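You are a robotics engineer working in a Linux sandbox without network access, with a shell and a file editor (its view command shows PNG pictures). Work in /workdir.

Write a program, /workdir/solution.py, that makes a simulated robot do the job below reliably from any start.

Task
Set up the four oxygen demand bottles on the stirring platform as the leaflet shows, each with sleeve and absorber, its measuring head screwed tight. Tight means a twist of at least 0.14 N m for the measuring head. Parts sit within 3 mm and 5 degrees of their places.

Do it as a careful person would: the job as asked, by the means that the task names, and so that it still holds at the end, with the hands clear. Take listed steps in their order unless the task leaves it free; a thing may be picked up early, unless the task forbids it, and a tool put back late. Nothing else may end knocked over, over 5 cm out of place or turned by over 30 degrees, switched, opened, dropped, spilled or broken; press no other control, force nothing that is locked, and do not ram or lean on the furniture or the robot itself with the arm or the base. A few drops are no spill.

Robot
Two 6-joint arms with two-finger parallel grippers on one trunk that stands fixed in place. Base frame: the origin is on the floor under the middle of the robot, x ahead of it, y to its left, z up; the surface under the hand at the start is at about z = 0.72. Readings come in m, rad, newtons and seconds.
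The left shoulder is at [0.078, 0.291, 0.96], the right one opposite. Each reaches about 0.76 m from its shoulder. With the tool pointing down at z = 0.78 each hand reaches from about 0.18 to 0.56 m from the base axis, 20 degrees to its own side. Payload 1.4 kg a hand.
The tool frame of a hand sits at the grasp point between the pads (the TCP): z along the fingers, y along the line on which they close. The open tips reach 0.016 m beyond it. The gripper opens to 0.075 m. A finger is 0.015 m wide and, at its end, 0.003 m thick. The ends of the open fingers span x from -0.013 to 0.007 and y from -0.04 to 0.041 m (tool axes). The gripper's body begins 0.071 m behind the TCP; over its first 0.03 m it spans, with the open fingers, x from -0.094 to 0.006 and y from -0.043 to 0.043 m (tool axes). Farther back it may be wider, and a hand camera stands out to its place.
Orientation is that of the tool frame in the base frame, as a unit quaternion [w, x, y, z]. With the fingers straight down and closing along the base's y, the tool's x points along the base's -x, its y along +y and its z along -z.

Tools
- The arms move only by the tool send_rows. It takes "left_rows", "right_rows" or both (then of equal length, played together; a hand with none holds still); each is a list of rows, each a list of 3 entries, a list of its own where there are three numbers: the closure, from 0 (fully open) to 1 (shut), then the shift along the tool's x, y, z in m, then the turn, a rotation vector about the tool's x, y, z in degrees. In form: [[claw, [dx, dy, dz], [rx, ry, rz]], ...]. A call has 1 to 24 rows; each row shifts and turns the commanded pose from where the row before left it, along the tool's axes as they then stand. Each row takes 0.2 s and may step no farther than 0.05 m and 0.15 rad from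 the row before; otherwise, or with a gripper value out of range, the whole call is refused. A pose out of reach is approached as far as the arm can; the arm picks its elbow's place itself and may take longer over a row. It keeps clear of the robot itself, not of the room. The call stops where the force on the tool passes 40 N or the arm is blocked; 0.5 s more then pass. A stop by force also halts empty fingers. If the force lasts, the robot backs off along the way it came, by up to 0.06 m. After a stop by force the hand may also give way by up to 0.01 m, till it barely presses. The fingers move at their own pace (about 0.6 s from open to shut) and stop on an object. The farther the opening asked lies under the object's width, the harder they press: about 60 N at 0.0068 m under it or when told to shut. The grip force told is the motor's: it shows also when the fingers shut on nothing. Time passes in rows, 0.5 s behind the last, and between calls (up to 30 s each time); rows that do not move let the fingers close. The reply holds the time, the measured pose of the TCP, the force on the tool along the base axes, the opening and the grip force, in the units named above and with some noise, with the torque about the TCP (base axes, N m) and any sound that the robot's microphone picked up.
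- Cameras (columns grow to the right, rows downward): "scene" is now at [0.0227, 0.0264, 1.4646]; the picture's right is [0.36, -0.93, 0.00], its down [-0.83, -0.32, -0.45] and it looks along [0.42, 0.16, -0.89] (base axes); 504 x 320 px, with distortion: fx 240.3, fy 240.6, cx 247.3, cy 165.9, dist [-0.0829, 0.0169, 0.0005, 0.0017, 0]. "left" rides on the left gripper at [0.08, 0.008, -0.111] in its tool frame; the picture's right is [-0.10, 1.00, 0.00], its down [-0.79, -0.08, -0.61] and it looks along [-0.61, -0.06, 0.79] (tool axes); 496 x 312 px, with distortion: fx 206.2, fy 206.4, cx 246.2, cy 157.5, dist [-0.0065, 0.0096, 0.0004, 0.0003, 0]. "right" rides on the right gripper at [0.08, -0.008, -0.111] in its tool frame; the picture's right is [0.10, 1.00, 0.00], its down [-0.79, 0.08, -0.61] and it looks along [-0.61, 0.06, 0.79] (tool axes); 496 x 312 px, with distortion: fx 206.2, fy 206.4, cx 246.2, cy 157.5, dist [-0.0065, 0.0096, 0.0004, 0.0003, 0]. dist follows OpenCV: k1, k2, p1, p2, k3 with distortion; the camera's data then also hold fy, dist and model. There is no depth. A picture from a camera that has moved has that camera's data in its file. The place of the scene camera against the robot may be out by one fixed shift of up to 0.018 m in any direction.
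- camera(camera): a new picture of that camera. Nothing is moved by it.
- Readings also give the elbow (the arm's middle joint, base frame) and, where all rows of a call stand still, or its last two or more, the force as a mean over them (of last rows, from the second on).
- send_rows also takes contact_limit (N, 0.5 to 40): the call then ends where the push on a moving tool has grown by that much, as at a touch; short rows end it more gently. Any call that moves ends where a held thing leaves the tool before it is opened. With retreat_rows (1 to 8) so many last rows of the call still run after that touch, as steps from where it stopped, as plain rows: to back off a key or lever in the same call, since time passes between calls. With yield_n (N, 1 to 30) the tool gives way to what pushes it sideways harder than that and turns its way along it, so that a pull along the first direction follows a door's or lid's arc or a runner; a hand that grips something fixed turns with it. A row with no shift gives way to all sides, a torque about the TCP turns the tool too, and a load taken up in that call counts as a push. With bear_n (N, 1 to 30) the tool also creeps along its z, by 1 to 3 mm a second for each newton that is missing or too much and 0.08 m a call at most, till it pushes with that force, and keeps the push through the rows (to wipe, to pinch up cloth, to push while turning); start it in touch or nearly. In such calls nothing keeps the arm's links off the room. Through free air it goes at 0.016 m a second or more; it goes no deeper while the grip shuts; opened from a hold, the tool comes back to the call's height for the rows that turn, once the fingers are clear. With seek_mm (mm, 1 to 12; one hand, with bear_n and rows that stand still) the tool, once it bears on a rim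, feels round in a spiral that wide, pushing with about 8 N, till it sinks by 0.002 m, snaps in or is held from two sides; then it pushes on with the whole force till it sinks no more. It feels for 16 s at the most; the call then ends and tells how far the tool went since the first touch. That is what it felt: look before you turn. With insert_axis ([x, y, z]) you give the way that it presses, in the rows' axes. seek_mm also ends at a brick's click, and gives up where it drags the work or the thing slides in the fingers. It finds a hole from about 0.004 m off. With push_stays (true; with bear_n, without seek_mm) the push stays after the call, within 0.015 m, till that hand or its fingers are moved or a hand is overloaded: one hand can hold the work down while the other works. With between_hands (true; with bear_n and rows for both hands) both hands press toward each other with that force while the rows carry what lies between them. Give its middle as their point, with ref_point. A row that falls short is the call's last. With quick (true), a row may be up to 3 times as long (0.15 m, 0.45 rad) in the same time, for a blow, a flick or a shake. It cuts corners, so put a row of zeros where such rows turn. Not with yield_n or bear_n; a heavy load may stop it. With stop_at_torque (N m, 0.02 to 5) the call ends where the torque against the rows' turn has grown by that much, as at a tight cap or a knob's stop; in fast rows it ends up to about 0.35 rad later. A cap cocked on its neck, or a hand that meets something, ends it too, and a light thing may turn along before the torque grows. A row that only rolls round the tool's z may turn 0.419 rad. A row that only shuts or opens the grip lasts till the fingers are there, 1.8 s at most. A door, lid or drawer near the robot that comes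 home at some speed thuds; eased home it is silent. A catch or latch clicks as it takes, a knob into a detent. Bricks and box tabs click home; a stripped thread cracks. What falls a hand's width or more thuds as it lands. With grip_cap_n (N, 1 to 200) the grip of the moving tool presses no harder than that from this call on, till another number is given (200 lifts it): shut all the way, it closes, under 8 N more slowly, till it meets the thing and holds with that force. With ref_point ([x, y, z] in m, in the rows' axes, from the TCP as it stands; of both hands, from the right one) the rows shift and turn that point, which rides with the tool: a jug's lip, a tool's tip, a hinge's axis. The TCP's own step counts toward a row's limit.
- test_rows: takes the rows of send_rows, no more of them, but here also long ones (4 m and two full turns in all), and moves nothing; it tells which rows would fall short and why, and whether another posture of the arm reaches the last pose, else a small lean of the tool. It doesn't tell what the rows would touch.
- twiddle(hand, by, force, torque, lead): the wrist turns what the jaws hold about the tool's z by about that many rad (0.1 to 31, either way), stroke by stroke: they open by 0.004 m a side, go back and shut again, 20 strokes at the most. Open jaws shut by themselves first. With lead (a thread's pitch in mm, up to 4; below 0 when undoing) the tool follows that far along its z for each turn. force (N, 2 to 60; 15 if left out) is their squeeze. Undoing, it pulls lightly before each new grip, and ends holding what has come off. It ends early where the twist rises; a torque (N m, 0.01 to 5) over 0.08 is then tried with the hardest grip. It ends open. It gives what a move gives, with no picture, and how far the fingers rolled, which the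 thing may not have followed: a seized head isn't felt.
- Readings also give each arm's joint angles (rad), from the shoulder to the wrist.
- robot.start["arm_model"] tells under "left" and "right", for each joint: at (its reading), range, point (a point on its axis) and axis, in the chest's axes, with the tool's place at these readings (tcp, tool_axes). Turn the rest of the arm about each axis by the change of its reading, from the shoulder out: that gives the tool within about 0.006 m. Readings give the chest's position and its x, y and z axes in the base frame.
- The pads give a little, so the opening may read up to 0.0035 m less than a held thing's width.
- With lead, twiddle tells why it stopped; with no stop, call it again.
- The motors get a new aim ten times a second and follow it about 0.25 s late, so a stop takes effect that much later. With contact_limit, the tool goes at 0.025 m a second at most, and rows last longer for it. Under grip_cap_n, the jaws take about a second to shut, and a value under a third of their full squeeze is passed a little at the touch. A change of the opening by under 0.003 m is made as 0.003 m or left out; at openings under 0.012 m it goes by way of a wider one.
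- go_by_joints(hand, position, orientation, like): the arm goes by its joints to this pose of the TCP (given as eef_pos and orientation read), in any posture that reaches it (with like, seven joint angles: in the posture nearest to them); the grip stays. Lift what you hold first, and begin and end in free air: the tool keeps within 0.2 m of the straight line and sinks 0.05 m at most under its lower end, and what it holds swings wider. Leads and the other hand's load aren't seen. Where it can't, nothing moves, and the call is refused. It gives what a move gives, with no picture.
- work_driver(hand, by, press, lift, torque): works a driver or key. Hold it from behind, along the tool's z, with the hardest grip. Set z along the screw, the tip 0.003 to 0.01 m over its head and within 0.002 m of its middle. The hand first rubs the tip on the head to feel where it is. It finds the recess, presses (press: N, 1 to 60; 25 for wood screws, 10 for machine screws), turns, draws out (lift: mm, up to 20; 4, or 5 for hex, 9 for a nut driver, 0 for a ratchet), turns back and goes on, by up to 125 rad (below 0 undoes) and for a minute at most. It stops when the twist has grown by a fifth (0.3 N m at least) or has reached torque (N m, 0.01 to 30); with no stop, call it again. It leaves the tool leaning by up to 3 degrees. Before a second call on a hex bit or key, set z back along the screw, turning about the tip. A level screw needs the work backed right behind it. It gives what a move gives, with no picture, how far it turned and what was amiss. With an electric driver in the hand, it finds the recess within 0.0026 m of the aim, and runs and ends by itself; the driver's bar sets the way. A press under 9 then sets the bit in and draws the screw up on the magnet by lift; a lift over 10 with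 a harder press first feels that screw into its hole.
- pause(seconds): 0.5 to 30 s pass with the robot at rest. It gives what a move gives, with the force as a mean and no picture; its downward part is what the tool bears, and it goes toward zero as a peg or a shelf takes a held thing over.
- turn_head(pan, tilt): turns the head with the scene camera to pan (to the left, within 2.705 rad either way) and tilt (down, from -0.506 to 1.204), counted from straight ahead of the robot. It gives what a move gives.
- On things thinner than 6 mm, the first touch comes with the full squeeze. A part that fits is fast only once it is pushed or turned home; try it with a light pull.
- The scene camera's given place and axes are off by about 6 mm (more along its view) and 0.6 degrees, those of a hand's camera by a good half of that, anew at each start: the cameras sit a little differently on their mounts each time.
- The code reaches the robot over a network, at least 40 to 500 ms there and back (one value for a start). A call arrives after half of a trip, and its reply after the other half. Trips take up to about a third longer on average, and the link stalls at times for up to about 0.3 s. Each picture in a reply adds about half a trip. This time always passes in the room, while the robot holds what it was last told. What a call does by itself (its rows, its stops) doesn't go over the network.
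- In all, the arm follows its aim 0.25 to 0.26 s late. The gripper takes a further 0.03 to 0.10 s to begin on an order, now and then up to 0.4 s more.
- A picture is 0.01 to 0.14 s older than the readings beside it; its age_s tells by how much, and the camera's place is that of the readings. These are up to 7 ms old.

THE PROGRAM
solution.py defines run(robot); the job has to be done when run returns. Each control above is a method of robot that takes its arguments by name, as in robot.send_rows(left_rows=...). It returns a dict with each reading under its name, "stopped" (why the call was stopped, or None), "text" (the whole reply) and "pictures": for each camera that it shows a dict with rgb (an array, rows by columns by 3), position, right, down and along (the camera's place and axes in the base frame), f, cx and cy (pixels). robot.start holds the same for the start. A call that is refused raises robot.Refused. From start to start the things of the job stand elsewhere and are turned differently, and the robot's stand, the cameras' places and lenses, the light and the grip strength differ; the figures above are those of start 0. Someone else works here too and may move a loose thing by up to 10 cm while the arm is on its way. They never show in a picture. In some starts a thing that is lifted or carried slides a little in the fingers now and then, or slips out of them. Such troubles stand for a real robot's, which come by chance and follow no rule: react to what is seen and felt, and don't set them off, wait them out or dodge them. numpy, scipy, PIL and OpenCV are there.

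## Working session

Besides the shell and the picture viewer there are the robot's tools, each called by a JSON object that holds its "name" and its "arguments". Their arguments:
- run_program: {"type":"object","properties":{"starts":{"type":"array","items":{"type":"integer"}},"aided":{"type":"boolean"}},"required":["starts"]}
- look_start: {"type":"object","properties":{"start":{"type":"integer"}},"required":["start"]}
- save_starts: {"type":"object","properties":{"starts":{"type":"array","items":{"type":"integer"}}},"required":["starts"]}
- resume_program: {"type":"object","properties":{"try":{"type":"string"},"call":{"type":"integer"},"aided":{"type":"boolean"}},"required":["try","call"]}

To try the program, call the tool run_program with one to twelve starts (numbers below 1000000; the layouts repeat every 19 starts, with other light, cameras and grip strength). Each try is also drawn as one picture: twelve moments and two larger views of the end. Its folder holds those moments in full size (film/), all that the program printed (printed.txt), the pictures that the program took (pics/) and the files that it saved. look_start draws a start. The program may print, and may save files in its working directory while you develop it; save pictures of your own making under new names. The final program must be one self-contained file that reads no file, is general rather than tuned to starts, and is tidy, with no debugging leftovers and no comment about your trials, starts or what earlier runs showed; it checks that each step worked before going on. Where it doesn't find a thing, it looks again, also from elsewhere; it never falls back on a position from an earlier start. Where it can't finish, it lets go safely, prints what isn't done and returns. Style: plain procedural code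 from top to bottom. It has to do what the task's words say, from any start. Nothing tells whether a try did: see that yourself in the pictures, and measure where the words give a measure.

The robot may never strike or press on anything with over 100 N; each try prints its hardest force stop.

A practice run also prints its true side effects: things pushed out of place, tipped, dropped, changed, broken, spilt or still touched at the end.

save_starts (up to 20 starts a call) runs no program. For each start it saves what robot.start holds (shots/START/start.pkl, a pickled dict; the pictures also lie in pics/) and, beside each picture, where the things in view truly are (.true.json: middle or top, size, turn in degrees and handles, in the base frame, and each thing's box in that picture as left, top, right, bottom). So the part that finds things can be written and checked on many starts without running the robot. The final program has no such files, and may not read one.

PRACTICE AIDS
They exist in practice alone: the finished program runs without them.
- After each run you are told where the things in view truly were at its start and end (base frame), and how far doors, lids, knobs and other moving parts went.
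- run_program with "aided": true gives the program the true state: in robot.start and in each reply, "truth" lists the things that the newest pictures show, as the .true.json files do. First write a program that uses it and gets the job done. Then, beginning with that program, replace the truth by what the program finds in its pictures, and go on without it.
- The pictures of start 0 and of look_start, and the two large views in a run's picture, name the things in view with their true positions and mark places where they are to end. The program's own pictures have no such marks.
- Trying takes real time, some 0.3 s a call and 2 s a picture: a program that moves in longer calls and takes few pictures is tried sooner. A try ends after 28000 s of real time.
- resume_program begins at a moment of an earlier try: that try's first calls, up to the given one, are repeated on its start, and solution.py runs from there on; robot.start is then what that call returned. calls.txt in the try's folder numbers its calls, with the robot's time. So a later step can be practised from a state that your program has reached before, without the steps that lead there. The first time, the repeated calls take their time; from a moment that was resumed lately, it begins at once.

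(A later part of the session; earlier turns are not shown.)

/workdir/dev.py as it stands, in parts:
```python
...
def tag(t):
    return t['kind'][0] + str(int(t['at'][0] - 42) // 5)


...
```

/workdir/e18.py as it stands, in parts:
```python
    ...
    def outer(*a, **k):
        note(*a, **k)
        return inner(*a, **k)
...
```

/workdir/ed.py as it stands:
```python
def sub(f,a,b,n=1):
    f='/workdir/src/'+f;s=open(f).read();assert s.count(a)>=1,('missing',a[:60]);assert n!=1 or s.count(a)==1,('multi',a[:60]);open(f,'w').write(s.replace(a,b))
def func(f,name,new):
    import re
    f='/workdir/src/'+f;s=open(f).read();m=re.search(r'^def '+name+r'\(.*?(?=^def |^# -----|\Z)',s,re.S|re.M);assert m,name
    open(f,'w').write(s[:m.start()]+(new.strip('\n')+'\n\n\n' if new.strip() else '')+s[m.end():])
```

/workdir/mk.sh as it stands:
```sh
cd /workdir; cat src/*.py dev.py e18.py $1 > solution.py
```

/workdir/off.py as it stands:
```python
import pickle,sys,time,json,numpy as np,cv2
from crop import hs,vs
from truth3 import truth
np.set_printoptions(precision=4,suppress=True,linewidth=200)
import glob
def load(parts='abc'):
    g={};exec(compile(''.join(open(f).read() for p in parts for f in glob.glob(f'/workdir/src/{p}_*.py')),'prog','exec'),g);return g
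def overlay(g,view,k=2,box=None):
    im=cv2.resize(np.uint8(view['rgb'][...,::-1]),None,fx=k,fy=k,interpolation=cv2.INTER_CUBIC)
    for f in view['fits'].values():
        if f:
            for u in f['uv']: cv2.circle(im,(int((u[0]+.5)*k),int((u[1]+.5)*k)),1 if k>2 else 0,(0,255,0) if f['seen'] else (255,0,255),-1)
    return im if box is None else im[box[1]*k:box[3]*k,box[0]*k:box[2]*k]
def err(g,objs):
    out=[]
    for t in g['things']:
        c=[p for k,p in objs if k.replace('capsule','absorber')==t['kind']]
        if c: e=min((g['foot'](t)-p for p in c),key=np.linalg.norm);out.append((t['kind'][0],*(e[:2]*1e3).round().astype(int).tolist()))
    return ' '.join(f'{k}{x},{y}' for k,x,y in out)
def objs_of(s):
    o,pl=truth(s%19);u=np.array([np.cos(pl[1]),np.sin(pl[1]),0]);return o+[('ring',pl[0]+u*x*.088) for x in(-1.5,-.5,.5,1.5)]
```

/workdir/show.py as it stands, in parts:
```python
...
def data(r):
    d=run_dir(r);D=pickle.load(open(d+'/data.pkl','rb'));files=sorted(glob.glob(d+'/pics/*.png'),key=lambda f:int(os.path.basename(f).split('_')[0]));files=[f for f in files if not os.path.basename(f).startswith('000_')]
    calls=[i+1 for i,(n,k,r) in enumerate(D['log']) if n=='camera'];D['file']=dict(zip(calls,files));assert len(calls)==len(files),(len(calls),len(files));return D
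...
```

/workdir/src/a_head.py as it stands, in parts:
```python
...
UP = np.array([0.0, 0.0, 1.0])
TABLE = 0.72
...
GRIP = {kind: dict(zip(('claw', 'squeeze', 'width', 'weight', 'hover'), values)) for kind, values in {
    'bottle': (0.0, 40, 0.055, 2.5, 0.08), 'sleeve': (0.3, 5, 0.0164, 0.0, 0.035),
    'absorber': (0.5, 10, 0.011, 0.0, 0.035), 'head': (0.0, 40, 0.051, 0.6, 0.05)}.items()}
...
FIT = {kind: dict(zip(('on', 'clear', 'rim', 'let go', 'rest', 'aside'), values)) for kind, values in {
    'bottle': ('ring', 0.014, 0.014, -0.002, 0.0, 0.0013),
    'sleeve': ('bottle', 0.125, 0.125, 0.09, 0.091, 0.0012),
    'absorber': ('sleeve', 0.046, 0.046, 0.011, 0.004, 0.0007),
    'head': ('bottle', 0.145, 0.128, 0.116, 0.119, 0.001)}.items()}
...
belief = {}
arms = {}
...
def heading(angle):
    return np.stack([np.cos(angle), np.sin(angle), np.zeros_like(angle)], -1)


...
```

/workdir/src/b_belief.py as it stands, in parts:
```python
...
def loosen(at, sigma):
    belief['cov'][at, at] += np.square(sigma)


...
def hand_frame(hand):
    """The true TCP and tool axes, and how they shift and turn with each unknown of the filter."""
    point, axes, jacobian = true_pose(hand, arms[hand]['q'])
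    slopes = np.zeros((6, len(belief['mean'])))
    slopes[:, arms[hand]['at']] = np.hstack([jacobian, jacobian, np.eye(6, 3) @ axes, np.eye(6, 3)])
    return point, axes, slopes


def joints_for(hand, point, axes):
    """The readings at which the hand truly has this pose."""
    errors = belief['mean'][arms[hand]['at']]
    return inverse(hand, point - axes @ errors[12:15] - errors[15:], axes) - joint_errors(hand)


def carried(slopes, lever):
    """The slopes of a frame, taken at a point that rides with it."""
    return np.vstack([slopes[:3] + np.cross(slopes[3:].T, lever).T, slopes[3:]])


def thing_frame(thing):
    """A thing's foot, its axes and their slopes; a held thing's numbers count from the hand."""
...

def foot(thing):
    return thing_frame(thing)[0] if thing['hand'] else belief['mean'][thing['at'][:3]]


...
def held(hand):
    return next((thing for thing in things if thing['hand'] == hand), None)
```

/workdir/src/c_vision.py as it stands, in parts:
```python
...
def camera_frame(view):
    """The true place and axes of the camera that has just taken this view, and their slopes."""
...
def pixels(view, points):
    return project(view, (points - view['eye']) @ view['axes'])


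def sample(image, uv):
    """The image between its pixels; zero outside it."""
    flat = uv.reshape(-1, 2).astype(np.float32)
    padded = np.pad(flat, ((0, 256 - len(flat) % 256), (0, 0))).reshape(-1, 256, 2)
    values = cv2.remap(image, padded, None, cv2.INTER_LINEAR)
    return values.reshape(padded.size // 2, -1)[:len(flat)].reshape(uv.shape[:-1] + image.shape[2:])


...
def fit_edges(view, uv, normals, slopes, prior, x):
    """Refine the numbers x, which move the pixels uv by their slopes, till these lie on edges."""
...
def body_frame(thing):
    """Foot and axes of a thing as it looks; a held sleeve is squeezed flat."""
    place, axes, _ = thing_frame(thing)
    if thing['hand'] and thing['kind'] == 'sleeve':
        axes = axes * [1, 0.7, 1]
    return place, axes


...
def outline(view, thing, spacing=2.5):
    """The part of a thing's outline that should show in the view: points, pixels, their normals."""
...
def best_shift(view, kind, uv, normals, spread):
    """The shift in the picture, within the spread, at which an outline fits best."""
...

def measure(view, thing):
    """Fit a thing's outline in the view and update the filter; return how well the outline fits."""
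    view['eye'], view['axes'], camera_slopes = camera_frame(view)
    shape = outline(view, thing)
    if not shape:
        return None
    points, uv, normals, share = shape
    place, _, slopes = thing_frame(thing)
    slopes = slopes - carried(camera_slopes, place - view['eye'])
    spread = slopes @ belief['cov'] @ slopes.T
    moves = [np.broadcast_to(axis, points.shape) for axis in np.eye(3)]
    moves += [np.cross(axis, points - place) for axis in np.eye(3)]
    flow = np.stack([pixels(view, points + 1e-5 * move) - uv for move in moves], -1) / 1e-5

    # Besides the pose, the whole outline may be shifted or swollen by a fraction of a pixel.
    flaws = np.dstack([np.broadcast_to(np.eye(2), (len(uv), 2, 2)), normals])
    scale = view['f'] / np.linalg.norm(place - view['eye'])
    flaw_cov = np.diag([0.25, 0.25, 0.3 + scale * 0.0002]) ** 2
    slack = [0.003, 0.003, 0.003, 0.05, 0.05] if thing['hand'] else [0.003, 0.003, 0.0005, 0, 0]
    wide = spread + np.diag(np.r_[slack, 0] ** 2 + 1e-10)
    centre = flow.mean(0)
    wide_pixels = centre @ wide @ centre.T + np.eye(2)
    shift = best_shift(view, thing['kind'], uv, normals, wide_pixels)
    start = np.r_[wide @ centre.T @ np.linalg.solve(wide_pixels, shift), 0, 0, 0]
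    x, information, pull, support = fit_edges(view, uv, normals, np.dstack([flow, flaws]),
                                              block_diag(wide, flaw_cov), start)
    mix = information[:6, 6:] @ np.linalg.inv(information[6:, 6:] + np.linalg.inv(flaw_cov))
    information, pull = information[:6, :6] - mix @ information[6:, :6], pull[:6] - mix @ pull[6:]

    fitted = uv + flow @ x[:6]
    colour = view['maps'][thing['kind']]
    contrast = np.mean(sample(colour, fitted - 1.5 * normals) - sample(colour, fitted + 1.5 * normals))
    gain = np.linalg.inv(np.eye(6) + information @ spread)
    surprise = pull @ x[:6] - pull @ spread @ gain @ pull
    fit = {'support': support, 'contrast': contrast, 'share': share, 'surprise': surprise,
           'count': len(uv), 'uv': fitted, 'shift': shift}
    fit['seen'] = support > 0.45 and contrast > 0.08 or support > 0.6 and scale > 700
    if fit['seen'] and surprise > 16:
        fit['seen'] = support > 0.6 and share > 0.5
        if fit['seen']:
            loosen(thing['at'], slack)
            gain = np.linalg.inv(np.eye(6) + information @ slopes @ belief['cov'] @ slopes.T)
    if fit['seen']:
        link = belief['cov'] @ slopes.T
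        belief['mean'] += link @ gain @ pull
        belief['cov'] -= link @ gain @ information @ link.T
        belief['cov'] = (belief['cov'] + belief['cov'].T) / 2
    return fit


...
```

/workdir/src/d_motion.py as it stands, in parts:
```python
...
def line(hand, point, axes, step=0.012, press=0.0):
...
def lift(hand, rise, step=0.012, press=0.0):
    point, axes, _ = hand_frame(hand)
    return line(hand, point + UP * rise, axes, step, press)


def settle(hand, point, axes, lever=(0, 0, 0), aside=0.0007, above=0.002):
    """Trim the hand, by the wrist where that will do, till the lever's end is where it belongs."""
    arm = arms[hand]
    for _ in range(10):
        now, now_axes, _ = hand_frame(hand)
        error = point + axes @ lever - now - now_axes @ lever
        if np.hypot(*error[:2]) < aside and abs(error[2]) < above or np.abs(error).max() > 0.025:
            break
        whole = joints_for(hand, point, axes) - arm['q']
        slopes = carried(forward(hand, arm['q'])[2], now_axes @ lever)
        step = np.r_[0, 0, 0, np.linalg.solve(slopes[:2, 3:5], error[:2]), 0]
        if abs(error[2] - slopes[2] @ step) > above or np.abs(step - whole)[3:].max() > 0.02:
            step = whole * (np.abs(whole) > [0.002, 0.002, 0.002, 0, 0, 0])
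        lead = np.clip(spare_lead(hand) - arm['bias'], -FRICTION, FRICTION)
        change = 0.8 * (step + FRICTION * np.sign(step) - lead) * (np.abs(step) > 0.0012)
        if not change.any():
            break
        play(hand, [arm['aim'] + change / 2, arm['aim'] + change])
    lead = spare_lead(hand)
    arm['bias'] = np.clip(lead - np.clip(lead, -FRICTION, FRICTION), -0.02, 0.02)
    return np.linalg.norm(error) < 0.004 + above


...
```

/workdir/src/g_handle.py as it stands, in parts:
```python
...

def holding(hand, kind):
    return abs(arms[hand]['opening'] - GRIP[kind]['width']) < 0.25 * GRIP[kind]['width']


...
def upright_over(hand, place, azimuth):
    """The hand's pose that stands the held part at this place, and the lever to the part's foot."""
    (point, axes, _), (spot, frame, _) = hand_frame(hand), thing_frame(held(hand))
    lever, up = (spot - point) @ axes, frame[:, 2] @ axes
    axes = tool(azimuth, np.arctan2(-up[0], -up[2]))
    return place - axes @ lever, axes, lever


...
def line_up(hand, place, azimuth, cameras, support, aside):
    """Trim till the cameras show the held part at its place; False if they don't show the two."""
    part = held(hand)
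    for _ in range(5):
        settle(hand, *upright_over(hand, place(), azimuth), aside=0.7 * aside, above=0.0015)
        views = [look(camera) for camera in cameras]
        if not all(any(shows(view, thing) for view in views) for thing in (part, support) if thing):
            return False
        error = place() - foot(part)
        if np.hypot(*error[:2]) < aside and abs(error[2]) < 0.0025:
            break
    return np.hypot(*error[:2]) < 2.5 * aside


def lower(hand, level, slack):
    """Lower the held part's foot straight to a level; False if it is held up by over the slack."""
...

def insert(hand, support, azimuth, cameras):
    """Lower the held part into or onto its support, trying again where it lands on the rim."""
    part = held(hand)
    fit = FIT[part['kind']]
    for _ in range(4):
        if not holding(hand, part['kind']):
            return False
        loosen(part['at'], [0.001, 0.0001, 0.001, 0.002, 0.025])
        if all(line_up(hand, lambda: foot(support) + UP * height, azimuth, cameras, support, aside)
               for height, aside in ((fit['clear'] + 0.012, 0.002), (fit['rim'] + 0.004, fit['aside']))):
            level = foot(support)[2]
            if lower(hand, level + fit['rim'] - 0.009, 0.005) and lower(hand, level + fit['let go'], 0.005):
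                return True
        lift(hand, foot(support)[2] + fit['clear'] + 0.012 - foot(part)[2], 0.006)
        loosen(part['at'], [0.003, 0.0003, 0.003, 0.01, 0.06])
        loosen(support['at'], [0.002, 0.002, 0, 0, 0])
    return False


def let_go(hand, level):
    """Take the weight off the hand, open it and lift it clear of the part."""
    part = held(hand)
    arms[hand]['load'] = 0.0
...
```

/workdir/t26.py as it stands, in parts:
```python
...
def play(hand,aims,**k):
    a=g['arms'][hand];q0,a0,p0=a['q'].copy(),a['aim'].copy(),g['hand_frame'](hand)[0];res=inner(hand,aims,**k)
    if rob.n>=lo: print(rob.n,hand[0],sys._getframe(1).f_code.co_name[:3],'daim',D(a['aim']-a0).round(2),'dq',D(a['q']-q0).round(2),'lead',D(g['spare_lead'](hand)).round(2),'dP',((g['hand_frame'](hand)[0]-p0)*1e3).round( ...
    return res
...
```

View /workdir/v/x.png

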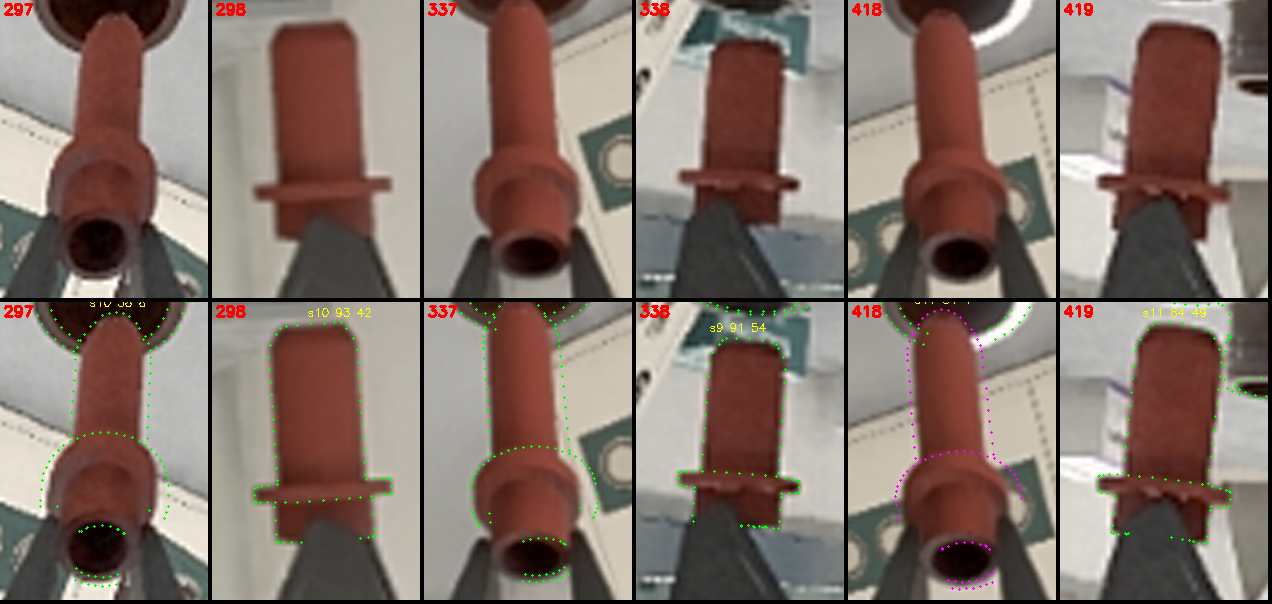

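```bash
cd /workdir; cat ed.py; cat > p1.py <<'E'
from ed import *
sub('a_head',"'sleeve': (0.3, 5, 0.0164, 0.0, 0.035)","'sleeve': (0.3, 5, 0.014, 0.0, 0.035)")
sub('b_belief','''def foot(thing):''','''def looseness(thing):
    """The covariance by which a thing may shift: on its base, or sliding and pitching in the grip."""
    if not thing['hand']:
        return np.diag([0.003, 0.003, 0.0005, 0, 0]) ** 2
    x, _, z = belief['mean'][thing['at'][:3]]
    pitch = 0.04 * np.array([z, 0, -x, 0, 1])
    return np.diag([0.0015, 0.0002, 0.002, 0.003, 0]) ** 2 + np.outer(pitch, pitch)


def unsettle(thing, share=1.0):
    belief['cov'][np.ix_(thing['at'], thing['at'])] += share ** 2 * looseness(thing)


def foot(thing):''')
sub('c_vision',"axes = axes * [1, 0.7, 1]","axes = axes * [1, np.clip(arms[thing['hand']]['opening'] / 0.0218, 0.4, 1), 1]")
func('c_vision','measure','''def measure(view, thing):
    """Fit a thing's outline in the view and update the filter; return how well the outline fits."""
    view['eye'], view['axes'], camera_slopes = camera_frame(view)
    shape = outline(view, thing)
    if not shape:
        return None
    points, uv, normals, share = shape
    place, _, slopes = thing_frame(thing)
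    slopes = slopes - carried(camera_slopes, place - view['eye'])
    spread = slopes @ belief['cov'] @ slopes.T
    wide = spread + slopes[:, thing['at']] @ looseness(thing) @ slopes[:, thing['at']].T + 1e-10 * np.eye(6)
    moves = [np.broadcast_to(axis, points.shape) for axis in np.eye(3)]
    moves += [np.cross(axis, points - place) for axis in np.eye(3)]
    flow = np.stack([pixels(view, points + 1e-5 * move) - uv for move in moves], -1) / 1e-5

    # Besides the pose, the whole outline may be a little shifted, swollen or skewed.
    scale = view['f'] / np.linalg.norm(place - view['eye'])
    flaws = np.dstack([np.broadcast_to(np.eye(2), (len(uv), 2, 2)), normals,
                       np.kron((uv - uv.mean(0))[:, None], np.eye(2))])
    flaw_cov = np.diag([0.25 + scale * 0.0001] * 2 + [0.3 + scale * 0.0002] + [0.004] * 4) ** 2
    centre = flow.mean(0)
    wide_pixels = centre @ wide @ centre.T + np.eye(2)
    shift = best_shift(view, thing['kind'], uv, normals, wide_pixels)
    start = np.r_[wide @ centre.T @ np.linalg.solve(wide_pixels, shift), np.zeros(7)]
    x, information, pull, support = fit_edges(view, uv, normals, np.dstack([flow, flaws]),
                                              block_diag(wide, flaw_cov), start)
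    mix = information[:6, 6:] @ np.linalg.inv(information[6:, 6:] + np.linalg.inv(flaw_cov))
    information, pull = information[:6, :6] - mix @ information[6:, :6], pull[:6] - mix @ pull[6:]

    fitted = uv + flow @ x[:6]
    colour = view['maps'][thing['kind']]
    contrast = np.mean(sample(colour, fitted - 1.5 * normals) - sample(colour, fitted + 1.5 * normals))
    gain = np.linalg.inv(np.eye(6) + information @ spread)
    surprise = pull @ x[:6] - pull @ spread @ gain @ pull
    fit = {'support': support, 'contrast': contrast, 'share': share, 'surprise': surprise,
           'count': len(uv), 'uv': fitted, 'shift': shift, 'scale': scale}
    fit['seen'] = support > 0.45 and contrast > 0.08 or support > 0.6 and scale > 700
    if fit['seen'] and surprise > 16:
        fit['seen'] = support > 0.6 and share > 0.5
        if fit['seen']:
            unsettle(thing)
            gain = np.linalg.inv(np.eye(6) + information @ wide)
    if fit['seen']:
        link = belief['cov'] @ slopes.T
        belief['mean'] += link @ gain @ pull
        belief['cov'] -= link @ gain @ information @ link.T
        belief['cov'] = (belief['cov'] + belief['cov'].T) / 2
    return fit
''')
sub('d_motion','''def settle(hand''','''def work_down(hand, drop):
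    """Sink the aim as a whole while it circles, which frees the joints and what sits on a rim."""
    point, axes, _ = hand_frame(hand)
    shares = np.r_[np.linspace(0.1, 1, 10), 1]
    circle = heading(12 * shares) * 0.003 * np.sin(np.pi * shares)[:, None]
    steps = joints_for(hand, point - np.outer(drop * shares, UP), axes) - joints_for(hand, point, axes)
    steps[:, 3:5] += circle[:, :2] / 0.2
    return play(hand, arms[hand]['aim'] + steps)


def settle(hand''')
func('g_handle','holding','''def holding(hand, kind):
    return 0.4 * GRIP[kind]['width'] < arms[hand]['opening'] < GRIP[kind]['width'] + 0.008
''')
func('g_handle','lower','''def lower(hand, place, azimuth, slack):
    """Lower the held part's foot to a place; False if it is held up by more than the slack."""
    part = held(hand)
    line(hand, *upright_over(hand, place, azimuth)[:2], 0.004)
    for _ in range(2):
        if foot(part)[2] - place[2] > slack:
            work_down(hand, 0.006)
    return foot(part)[2] - place[2] < slack
''')
func('g_handle','insert','''def insert(hand, support, azimuth, cameras):
    """Lower the held part into or onto its support, trying again where it lands on the rim."""
    part = held(hand)
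    fit = FIT[part['kind']]

    def at(height):
        return lambda: foot(support) + UP * height

    for _ in range(4):
        if not holding(hand, part['kind']):
            return False
        unsettle(part, 0.7)
        if (line_up(hand, at(fit['clear'] + 0.012), azimuth, cameras, support, 0.002)
                and line_up(hand, at(fit['rim'] + 0.004), azimuth, cameras, support, fit['aside'])
                and lower(hand, at(fit['rim'] - 0.009)(), azimuth, 0.005)
                and lower(hand, at(fit['let go'])(), azimuth, 0.004)):
            return True
        lift(hand, at(fit['clear'] + 0.012)()[2] - foot(part)[2], 0.006)
        unsettle(part, 1.5)
        unsettle(support, 0.7)
    return False
''')
sub('g_handle','''    loosen(part['at'], [0.001, 0.0001, 0.001, 0.002, 0.025])
    line_up(hand, lambda: spot + UP * 0.012, azimuth, cameras, None, 0.004)
    lower(hand, TABLE - 0.002, 0.003)''','''    unsettle(part, 0.7)
    line_up(hand, lambda: spot + UP * 0.012, azimuth, cameras, None, 0.004)
    lower(hand, spot - UP * 0.002, azimuth, 0.003)''')
sub('g_handle',"        settle(hand, *upright_over(hand, place(), azimuth), aside=0.7 * aside, above=0.0015)\n","        settle(hand, *upright_over(hand, place(), azimuth), aside=0.7 * aside, above=0.0015)\n        unsettle(part, 0.15)\n")
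E
python3 p1.py; sed -i "s/^spy('lower'.*/spy('lower', lambda r, hand, place, az, slack: say('lower', r, mm(foot(held(hand)) - place)))/" e18.py; sh mk.sh; python3 sim.py 3 2>&1 | tail -5
```

```text
def sub(f,a,b,n=1):
    f='/workdir/src/'+f;s=open(f).read();assert s.count(a)>=1,('missing',a[:60]);assert n!=1 or s.count(a)==1,('multi',a[:60]);open(f,'w').write(s.replace(a,b))
def func(f,name,new):
    import re
    f='/workdir/src/'+f;s=open(f).read();m=re.search(r'^def '+name+r'\(.*?(?=^def |^# -----|\Z)',s,re.S|re.M);assert m,name
    open(f,'w').write(s[:m.start()]+(new.strip('\n')+'\n\n\n' if new.strip() else '')+s[m.end():])
    ~~~~~^^^^^^^^^^^^
TypeError: <lambda>() missing 1 required positional argument: 'slack'

calls 53 cpu 5
0 0 0 0 {'thing': (0.028, 27), 'body': (0.119, 9), 'table': (0.064, 32), 'arm': (0.055, 39)} 54Traceback (most recent call last):
  File "/workdir/p1.py", line 2, in <module>
    sub('a_head',"'sleeve': (0.3, 5, 0.0164, 0.0, 0.035)","'sleeve': (0.3, 5, 0.014, 0.0, 0.035)")
    ~~~^^^^^^^^^^^^^^^^^^^^^^^^^^^^^^^^^^^^^^^^^^^^^^^^^^^^^^^^^^^^^^^^^^^^^^^^^^^^^^^^^^^^^^^^^^^
  File "/workdir/ed.py", line 2, in sub
    f='/workdir/src/'+f;s=open(f).read();assert s.count(a)>=1,('missing',a[:60]);assert n!=1 or s.count(a)==1,('multi',a[:60]);open(f,'w').write(s.replace(a,b))
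                          ~~~~^^^
FileNotFoundError: [Errno 2] No such file or directory: '/workdir/src/a_head'
```

```bash
cd /workdir; sed -i "s#'/workdir/src/'+f;#'/workdir/src/'+f.replace('.py','')+'.py';#" ed.py; python3 p1.py; sh mk.sh; python3 sim.py 3 2>&1 | tail -5
```

```text
== 3
[True, True, False, True]
calls 840 cpu 48
4 4 4 0 {'thing': (0.018, 809), 'body': (0.03, 390), 'table': (0.023, 499), 'arm': (0.018, 515)} 994
```

{"name": "run_program", "arguments": {"starts": [3,8], "aided": true}}

```text
start 3: the program ran to its end; ended at 946 s after 648 calls; force stops 0; side effects: bod absorber1 is still touched; picture: runs/024_start3/film.png
truly, at the start (base frame, m): stirring platform middle [0.521, 0.054, 0.741], turned -91.0 degrees; oxygen demand bottle middle [0.694, 0.385, 0.782], turned -129.0 degrees; rubber sleeve middle [0.363, 0.016, 0.743], turned -117.0 degrees; absorber capsule middle [0.4, -0.059, 0.752], turned -109.0 degrees; oxygen demand bottle middle [0.476, 0.333, 0.782], turned 84.0 degrees; rubber sleeve middle [0.545, 0.458, 0.743], turned -144.0 degrees; absorber capsule middle [0.386, -0.099, 0.752], turned -109.0 degrees; oxygen demand bottle middle [0.46, 0.432, 0.782], turned 119.0 degrees; rubber sleeve middle [0.422, 0.01, 0.743], turned 90.0 degrees; absorber capsule middle [0.372, -0.138, 0.752], turned -109.0 degrees; oxygen demand bottle middle [0.66, 0.127, 0.782], turned 75.0 degrees; rubber sleeve middle [0.298, -0.102, 0.743], turned 77.0 degrees; absorber capsule middle [0.359, -0.178, 0.752], turned -109.0 degrees; measuring head middle [0.396, -0.297, 0.747], turned 153.0 degrees; measuring head middle [0.542, -0.209, 0.747], turned 75.0 degrees; measuring head middle [0.716, -0.278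, 0.747], turned 68.0 degrees
truly, at the end (base frame, m): stirring platform middle [0.521, 0.054, 0.741], turned -91.0 degrees; oxygen demand bottle middle [0.52, 0.009, 0.81], turned 167.0 degrees; rubber sleeve middle [0.524, 0.185, 0.862], turned -82.0 degrees; absorber capsule middle [0.523, 0.185, 0.868], turned -49.0 degrees; oxygen demand bottle middle [0.524, 0.186, 0.81], turned 26.0 degrees; rubber sleeve middle [0.521, 0.009, 0.862], turned 166.0 degrees; absorber capsule middle [0.505, 0.192, 0.952], turned -50.0 degrees; oxygen demand bottle middle [0.522, 0.098, 0.81], turned 61.0 degrees; rubber sleeve middle [0.521, 0.099, 0.862], turned 88.0 degrees; absorber capsule middle [0.372, -0.137, 0.752], turned -109.0 degrees; oxygen demand bottle middle [0.519, -0.077, 0.81], turned 53.0 degrees; rubber sleeve middle [0.519, -0.077, 0.862], turned 59.0 degrees; absorber capsule middle [0.358, -0.177, 0.752], turned -109.0 degrees; measuring head middle [0.396, -0.297, 0.747], turned 153.0 degrees; measuring head middle [0.598, -0.383, 0.747], turned 13.0 degrees; measuring head middle [0.542, -0.209, 0.747], turned 75.0 degrees
recover b12 182; recover b20 196; recover b21 209; recover a18 498; recover a17 648; py", line 1682, in run
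    fill(kind)
    ~~~~^^^^^^
  File "solution.py", line 1802, in outer
    return inner(*a, **k)
  File "solution.py", line 1558, in fill
    return np.isfinite(carry['cost']) and carry_out(part, support if carry.get('direct') else None, carry)
                                          ~~~~~~~~~^^^^^^^^^^^^^^^^^^^^^^^^^^^^^^^^^^^^^^^^^^^^^^^^^^^^^^^
  File "solution.py", line 1802, in outer
    return inner(*a, **k)
  File "solution.py", line 1536, in carry_out
    recover(part, hand)
    ~~~~~~~^^^^^^^^^^^^
  File "solution.py", line 1802, in outer
    return inner(*a, **k)
  File "solution.py", line 1543, in recover
    raise RuntimeError('held')
RuntimeError: held

calls 648 cpu 27

start 8: the program ran to its end; ended at 731 s after 449 calls; force stops 0; side effects: none; picture: runs/024_start8/film.png
truly, at the start (base frame, m): stirring platform middle [0.468, 0.123, 0.741], turned -96.0 degrees; oxygen demand bottle middle [0.619, 0.537, 0.782], turned 85.0 degrees; rubber sleeve middle [0.186, 0.319, 0.743], turned -147.0 degrees; absorber capsule middle [0.267, 0.006, 0.752], turned -99.0 degrees; oxygen demand bottle middle [0.278, 0.601, 0.782], turned -4.0 degrees; rubber sleeve middle [0.353, 0.284, 0.743], turned 146.0 degrees; absorber capsule middle [0.261, -0.036, 0.752], turned -99.0 degrees; oxygen demand bottle middle [0.462, 0.464, 0.782], turned 50.0 degrees; rubber sleeve middle [0.359, 0.225, 0.743], turned 106.0 degrees; absorber capsule middle [0.254, -0.077, 0.752], turned -99.0 degrees; oxygen demand bottle middle [0.343, 0.387, 0.782], turned -179.0 degrees; rubber sleeve middle [0.276, 0.44, 0.743], turned -100.0 degrees; absorber capsule middle [0.248, -0.119, 0.752], turned -99.0 degrees; measuring head middle [0.449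, -0.215, 0.747], turned 176.0 degrees; measuring head middle [0.27, -0.238, 0.747], turned -94.0 degrees; measuring head middle [0.424, -0.321, 0.747], turned -46.0 degrees
truly, at the end (base frame, m): stirring platform middle [0.468, 0.123, 0.741], turned -96.0 degrees; oxygen demand bottle middle [0.473, 0.168, 0.81], turned 5.0 degrees; rubber sleeve middle [0.186, 0.319, 0.743], turned -147.0 degrees; absorber capsule middle [0.267, 0.006, 0.752], turned -99.0 degrees; oxygen demand bottle middle [0.481, 0.255, 0.81], turned -19.0 degrees; rubber sleeve middle [0.473, 0.167, 0.862], turned 129.0 degrees; absorber capsule middle [0.261, -0.036, 0.752], turned -99.0 degrees; oxygen demand bottle middle [0.463, 0.08, 0.81], turned -40.0 degrees; rubber sleeve middle [0.463, 0.079, 0.862], turned 85.0 degrees; absorber capsule middle [0.254, -0.077, 0.752], turned -99.0 degrees; oxygen demand bottle middle [0.453, -0.008, 0.81], turned 126.0 degrees; rubber sleeve middle [0.454, -0.009, 0.862], turned 166.0 degrees; absorber capsule middle [0.248, -0.119, 0.752], turned -99.0 degrees; measuring head middle [0.449, -0.215, 0.747], turned 176.0 degrees; measuring head middle [0.27, -0.238, 0.747], turned -94.0 degrees; measuring head middle [0.424, -0.321, 0.747], turned -46.0 degrees
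recover b14 32; recover b12 86; recover b14 181; recover s15 333; recover s15 338; recover s23 361; recover s23 366; recover s24 389; recover s24 394; recover s25 417; recover s25 422; recover s26 445; Not done: sleeve
[None, None, None, None]
calls 449 cpu 25
```

```bash
cd /workdir; cat > lg.sh <<'E'
# compact log: lg.sh run lo hi [all]
awk -v lo=$2 -v hi=$3 '{n=substr($1,2)+0} n>=lo && n<=hi' runs/$1*/dev.txt | if [ -z "$4" ]; then grep -v " look "; else cat; fi | sed 's/  */ /g; s/, /,/g' | cut -c1-170
E
sh lg.sh 024_start3 0 220; echo; sh lg.sh 024_start3 470 650 | grep -v "close_in True\|take True"
```

```text
#6 new r0 [0.55 0.2 0.748]
#6 new r1 [0.545 0.11 0.748]
#6 new r2 [ 0.545 -0.07 0.748]
#6 new r3 [0.545 0.02 0.748]
#6 new h4 [ 0.425 -0.3 0.72 ]
#6 new h5 [ 0.755 -0.28 0.72 ]
#6 new h6 [ 0.63 -0.385 0.72 ]
#6 new h7 [ 0.575 -0.21 0.72 ]
#6 new s8 [0.57 0.48 0.72]
#6 new s9 [ 0.315 -0.095 0.72 ]
#6 new s10 [0.385 0.025 0.72 ]
#6 new s11 [0.445 0.02 0.72 ]
#6 new b12 [0.51 0.355 0.72 ]
#6 new b13 [0.49 0.46 0.72]
#6 new b14 [0.7 0.145 0.72 ]
#6 new b15 [0.735 0.41 0.72 ]
#24 new a16 [ 0.3775 -0.1425 0.727 ]
#24 new a17 [ 0.39 -0.1025 0.727 ]
#24 new a18 [ 0.405 -0.0625 0.727 ]
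#24 new a19 [ 0.3625 -0.185 0.727 ]
#24 CARRY b14 [0.6653 0.1265 0.7199] r2 left [ 45. -16. -39.] 0.1
#34 close_in True left b14 [-0.1,-0.5,-0.6]
#36 take True b14 open 0.0556 36.4
#47 line_up True b14 err [-1.0,0.2,-2.4] in hand [-1.2,-0.0,-75.0] [-0.1 0.8] open 0.0556 TRUE dz -0.6 tilt 0
#63 line_up True b14 err [0.7,-0.9,1.5] in hand [-1.2,-0.1,-75.1] [-0.1 0.9] open 0.0556 TRUE dz -0.6 tilt 1
#64 lower True [-0.6,0.9,2.5]
#65 lower True [0.3,0.9,1.8]
#70 seated True b14 [0.8,0.5,-0.7] [0.3 0.5] TRUE 0.748 0
#70 CARRY b15 [0.6991 0.3838 0.7199] r3 left [ 45. 7. -56.] 0.3
#91 close_in True left b15 [0.6,0.0,0.9]
#93 take True b15 open 0.054 35.8
#114 line_up True b15 err [-0.5,-1.2,1.0] in hand [-2.0,-0.4,-78.4] [-0.3 0.7] open 0.054 TRUE dz -1.0 tilt 1
#119 line_up True b15 err [0.6,0.4,-0.6] in hand [-1.7,-0.5,-78.6] [-0.3 0.6] open 0.054 TRUE dz -0.4 tilt 1
#120 lower True [0.4,-0.1,2.4]
#121 lower True [-1.2,-2.0,1.0]
#126 seated True b15 [-0.4,-0.3,-0.7] [0. 0.8] TRUE 0.748 0
#126 CARRY b13 [0.4644 0.4317 0.7202] r1 left [ 35. 2. -56.] 0.4
#139 close_in True left b13 [-0.5,0.1,-0.8]
#141 take True b13 open 0.0554 36.3
#157 line_up True b13 err [-0.1,-0.8,0.4] in hand [1.0,0.1,-76.2] [0.2 1.3] open 0.0554 TRUE dz -0.3 tilt 1
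#164 line_up True b13 err [0.3,0.5,-0.8] in hand [1.1,0.2,-76.2] [0.3 1.3] open 0.0554 TRUE dz -0.1 tilt 1
#165 lower True [1.6,-1.9,3.8]
#166 lower True [0.2,-0.3,2.9]
#171 seated True b13 [-0.4,-0.2,-0.4] [-0.4 0.3] TRUE 0.748 0
#171 CARRY b12 [0.4799 0.3325 0.7199] r0 left [ 30. 4. -54.] 0.3
#182 close_in False left b12 [-0.8,1.2,78.5]
#182 take False b12 open 0.0745 0.0
#182 RECOVER b12
#185 new b20 [0.49 0.34 0.72]
#185 CARRY b20 [0.48 0.33 0.72] r0 left [ 30. 4. -54.] 0.3
#196 close_in False left b20 [0.2,-0.1,78.8]
#196 take False b20 open 0.0745 0.1
#196 RECOVER b20
#199 new b21 [0.49 0.34 0.72]
#199 CARRY b21 [0.48 0.33 0.72] r0 left [ 30. 4. -54.] 0.3
#209 close_in False left b21 [-3.8,0.3,73.8]
#209 take False b21 open 0.0745 0.0
#209 RECOVER b21
#212 new b22 [0.485 0.335 0.72 ]
#212 CARRY b22 [0.48 0.33 0.72] r0 left [ 30. 4. -54.] 0.3

#489 line_up True a18 err [0.1,-0.4,-0.4] in hand [9.4,0.1,-56.9] [-0. -4.1] open 0.011 TRUE [-2.0,0.0] dz 0.7 tilt 3
#491 lower True [5.1,-1.1,-4.7]
#493 lower True [4.1,-1.7,-1.9]
#498 seated False a18 [8.2,-0.9,0.3] [0.2 2.1] TRUE 0.843 0
#498 RECOVER a18
#503 CARRY a17 [ 0.3891 -0.1007 0.7269] s10 left [ 35. -83. -14.] 0.3
#553 line_up True a17 err [-1.6,-0.5,-1.3] in hand [14.3,-0.6,-62.0] [ 0.2 -0.2] open 0.011 TRUE [-14.0,3.0] dz 9.6 tilt 0
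#594 line_up True a17 err [0.2,-1.2,-4.6] in hand [14.3,-0.8,-63.5] [ 0. -0.6] open 0.011 TRUE [-12.0,3.0] dz 11.0 tilt 1
#595 lower True [0.2,-1.3,1.3]
#598 lower False [26.6,-7.0,17.6]
#612 line_up True a17 err [-1.1,0.3,0.7] in hand [6.9,-0.7,-66.2] [-0.2 6.2] open 0.011 TRUE [-20.0,6.0] dz 18.6 tilt 37
#635 line_up False a17 err [-0.2,-2.4,1.6] in hand [5.6,-1.0,-69.8] [-0.1 7.1] open 0.011 TRUE [-22.0,5.0] dz 20.7 tilt 33
#644 line_up False a17 err [0.6,-0.1,-0.3] in hand [2.4,-1.4,-78.7] [-0.1 7.5] open 0.011 TRUE [-19.0,6.0] dz 29.7 tilt 32
#647 line_up False a17 err [1.0,-0.3,-0.5] in hand [2.4,-1.4,-78.7] [-0.1 7.4] open 0.011 TRUE [-19.0,6.0] dz 29.8 tilt 32
#648 RECOVER a17
```

```bash
cd /workdir; sh lg.sh 024_start3 171 182 all; sh lg.sh 024_start3 455 560 all | sed 's/ r[0-9] / /g; s/ h[0-9] / /g'; sh lg.sh 024_start8 24 32 all;  sh lg.sh 024_start8 76 86 all; sh lg.sh 024_start8 325 362 all
```

```text
#171 look right ok r0 r1 r2 r3 b12 b13 b14 b15
#171 seated True b13 [-0.4,-0.2,-0.4] [-0.4 0.3] TRUE 0.748 0
#171 CARRY b12 [0.4799 0.3325 0.7199] r0 left [ 30. 4. -54.] 0.3
#176 look left ok r0 r1 s8 b12 b13
#181 look left ok r0 r1 s8 B12! B13
#182 close_in False left b12 [-0.8,1.2,78.5]
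#182 take False b12 open 0.0745 0.0
#182 RECOVER b12
#455 close_in True left a18 [-0.2,0.6,0.3]
#457 take True a18 open 0.011 11.2
#465 look left ok r2 s8 s9 s10 s11 b13 b14 b15 a18* b22
#466 look right ok s10 s11 a18* b22
#466 line_up True a18 err [-0.2,1.0,-0.1] in hand [5.5,0.2,-56.1] [ 0. -0.1] open 0.011 TRUE [0.0,1.0] dz 0.4 tilt 1
#475 look left ok r2 s8 s9 s10 s11 b13 b14 b15 a18!* b22
#476 look right ok s10 s11 A18!* b22
#482 look left ok r2 s8 s9 s10 s11 b13 b14 B15 a18* b22
#483 look right ok s10 s11 A18!* b22
#488 look left ok r2 s8 s9 s10 s11 b13 b14 b15 a18* b22
#489 look right ok s10 s11 A18!* b22
#489 line_up True a18 err [0.1,-0.4,-0.4] in hand [9.4,0.1,-56.9] [-0. -4.1] open 0.011 TRUE [-2.0,0.0] dz 0.7 tilt 3
#491 lower True [5.1,-1.1,-4.7]
#493 lower True [4.1,-1.7,-1.9]
#497 look left ok r2 s8 s9 s10 s11 b13 b14 B15 A18 b22
#498 look right ok s10 s11 a18 b22
#498 seated False a18 [8.2,-0.9,0.3] [0.2 2.1] TRUE 0.843 0
#498 RECOVER a18
#503 look scene ok r1 r3 h5 h7 s8 s9 s10 s11 b13 b14 b15 a16 a17 A18! a19 b22
#503 CARRY a17 [ 0.3891 -0.1007 0.7269] s10 left [ 35. -83. -14.] 0.3
#508 look left ok h6 s9 b14 a16 a17 a19
#512 look left ok h6 B14 a16 a17!
#520 close_in True left a17 [-0.5,-0.1,-0.6]
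#522 take True a17 open 0.0109 10.7
#533 look left ok r2 s8 s9 s10 s11 b13 b14 b15 a17* b22
#534 look right ok s10 s11 A17!* A18 b22
#540 look left ok r2 s8 s9 s10 s11 b13 b14 b15 a17!* b22
#541 look right ok s10 s11 A17!* a18 b22
#544 look left ok r2 s8 s9 s10 s11 b13 b14 b15 a17* b22
#545 look right ok s10 s11 a17* a18 b22
#548 look left ok R1 r3 s8 s9 s10 s11 b13 b14 b15 a17* b22
#549 look right ok s10 s11 a17!* a18 b22
#552 look left ok R1 r3 h6 s8 s9 s10 s11 b13 b14 b15 a17* b22
#553 look right ok s10 s11 A17!* A18 b22
#553 line_up True a17 err [-1.6,-0.5,-1.3] in hand [14.3,-0.6,-62.0] [ 0.2 -0.2] open 0.011 TRUE [-14.0,3.0] dz 9.6 tilt 0
#24 new s15 [0.185 0.325 0.72 ]
#24 new a16 [0.165 0.06 0.727]
#24 new a17 [0.165 0.015 0.727]
#24 new a18 [0.165 0.105 0.727]
#24 new a19 [0.165 0.1475 0.727 ]
#24 CARRY b14 [0.281 0.6068 0.7201] r3 left [ 25. 54. -38.] 0.0
#27 look left ok b12 b13 b14
#31 look left UNTRUSTED B12 b13 B14
#32 close_in False left b14 [-1.8,-1.3,76.3]
#32 take False b14 open 0.075 0.0
#32 RECOVER b14
#81 look left ok b12 b13
#85 look left ok B12 b13
#86 close_in False left b12 [-0.2,0.1,77.2]
#86 take False b12 open 0.075 0.1
#86 RECOVER b12
#328 look left ok r0 r1 r2 r3 h6 s8 s9 s10 b11 b13 b20 b22
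#329 look right ok r0 s9 s10 b13 s15 b20 b22
#329 seated True s10 [-0.3,-0.3,1.3] [-0.8 -0. ] TRUE 0.839 0
#329 CARRY s15 [0.1882 0.319 0.72 ] b22 left [-20. -8. 82.] 2.0
#333 >> ["left hand out of reach,approached as far as the arm can: row 11 (row 11: the arm would meet the robot's body; short by 0.009 m and 0.017 rad)"]
#333 TRAVEL FAILED left [0.1884 0.319 0.8104] [0.1964 0.3179 0.8412]
#333 close_in False left s15 [8.0,-1.1,65.8]
#333 take False s15 open 0.0525 0.2
#333 RECOVER s15
#336 look scene ok r0 r1 r2 r3 h4 h5 h6 h7 s8 s9 s10 b11 b13 S15 b20 a21 b22
#336 CARRY s15 [0.1882 0.3189 0.72 ] b22 left [-20. -8. 82.] 2.0
#338 >> ["left hand out of reach,approached as far as the arm can: row 17 (row 17: the arm would meet the robot's body; short by 0.011 m and 0.052 rad)"]
#338 TRAVEL FAILED left [0.1884 0.3189 0.8104] [0.1906 0.3243 0.8143]
#338 close_in False left s15 [2.2,5.4,38.9]
#338 take False s15 open 0.0536 0.1
#338 RECOVER s15
#341 look scene ok r0 r1 r2 r3 h4 h5 h6 h7 s8 s9 s10 b11 b13 b20 a21 b22
#343 look left ok r0 r1 b13 b22
#345 look left ok r0 r1 r2 r3 h4 h5 h6 h7 s9 s10 b11 b13 b20 a21 b22
#347 look left ok r0 r1 r2 r3 h4 h6 h7 s8 s9 s10 b11 b13 b20 b22
#349 look left ok r0 r1 r2 r3 h4 h6 h7 s8 s9 s10 b11 b13 b20 b22
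#352 look right ok r0 r1 r2 r3 h4 h6 h7 s8 s9 s10 b11 b13 b20
#354 look right ok r0 r1! r2 r3 h4 h6 s8 s9 s10 b11 b13 A16 A17 A18 b20 a21 b22
#356 look right ok r0 r1 r2 r3 h4 h6 H7 s8 s9 b11 b13 b20 b22
#358 look right ok R0 r1 r2 r3 h4 h6 s8 s9 s10 b11 b13 b20 a21 b22
#359 new s23 [0.185 0.325 0.72 ]
#359 CARRY s23 [0.185 0.32 0.72 ] b22 left [-20. -7. 82.] 2.2
#361 >> ["left hand out of reach,approached as far as the arm can: row 16 (row 16: the arm would meet the robot's body; short by 0.012 m and 0.07 rad)"]
#361 TRAVEL FAILED left [0.1852 0.32 0.8104] [0.1896 0.3387 0.8326]
#361 close_in False left s23 [4.4,18.7,57.2]
#361 take False s23 open 0.0525 0.1
#361 RECOVER s23
```

```bash
cd /workdir; cat > crop2.py <<'E'
# crop2.py run:call:tag[:half] ... -> crops without and with the fit
from show import *
ims=[];cache={}
for a in sys.argv[1:]:
    r,n,t,*w=a.split(':');n=int(n);D=cache.setdefault(r,None) or data(r);cache[r]=D
    f=D['fits'][n].get(t);uv=f['uv'] if f else np.array([[248,156.]]);c=(uv.min(0)+uv.max(0))/2;w=float(w[0]) if w else max(np.ptp(uv,axis=0).max()*.62,22);k=100/w
    def cut(d):
        im=cv2.imread(D['file'][n]);im=(255*(im/255.)**.75).astype(np.uint8)
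        im=cv2.warpAffine(im,np.array([[k,0,100-k*c[0]],[0,k,100-k*c[1]]]),(200,200),flags=cv2.INTER_CUBIC)
        if d:
            for name,g in D['fits'][n].items():
                for u in (g['uv']-c)*k+100: cv2.circle(im,(int(u[0]+.5),int(u[1]+.5)),1 if name==t else 0,(0,255,0) if g['seen'] else (255,0,255),-1)
            if f: cv2.putText(im,f"s{f['support']*100:.0f} c{f['contrast']*100:.0f} sh{f['share']*100:.0f} !{f['surprise']:.0f}",(3,14),0,.45,(0,255,255),1)
        else: cv2.putText(im,f'{n} {t}',(3,14),0,.5,(0,0,255),1)
        return im
    ims.append(vs([cut(0),cut(1)]))
cv2.imwrite('v/x.png',vs([hs(ims[i:i+6]) for i in range(0,len(ims),6)]))
E
python3 crop2.py 024_start3:176:b12 024_start3:181:b12 024_start8:27:b14 024_start8:31:b14 024_start8:85:b12 024_start3:465:a18 024_start3:466:a18:40 024_start3:475:a18 024_start3:476:a18:40 024_start3:497:a18 024_start3:533:a17 024_start3:534:a17:40
```

```text
(no output)
```

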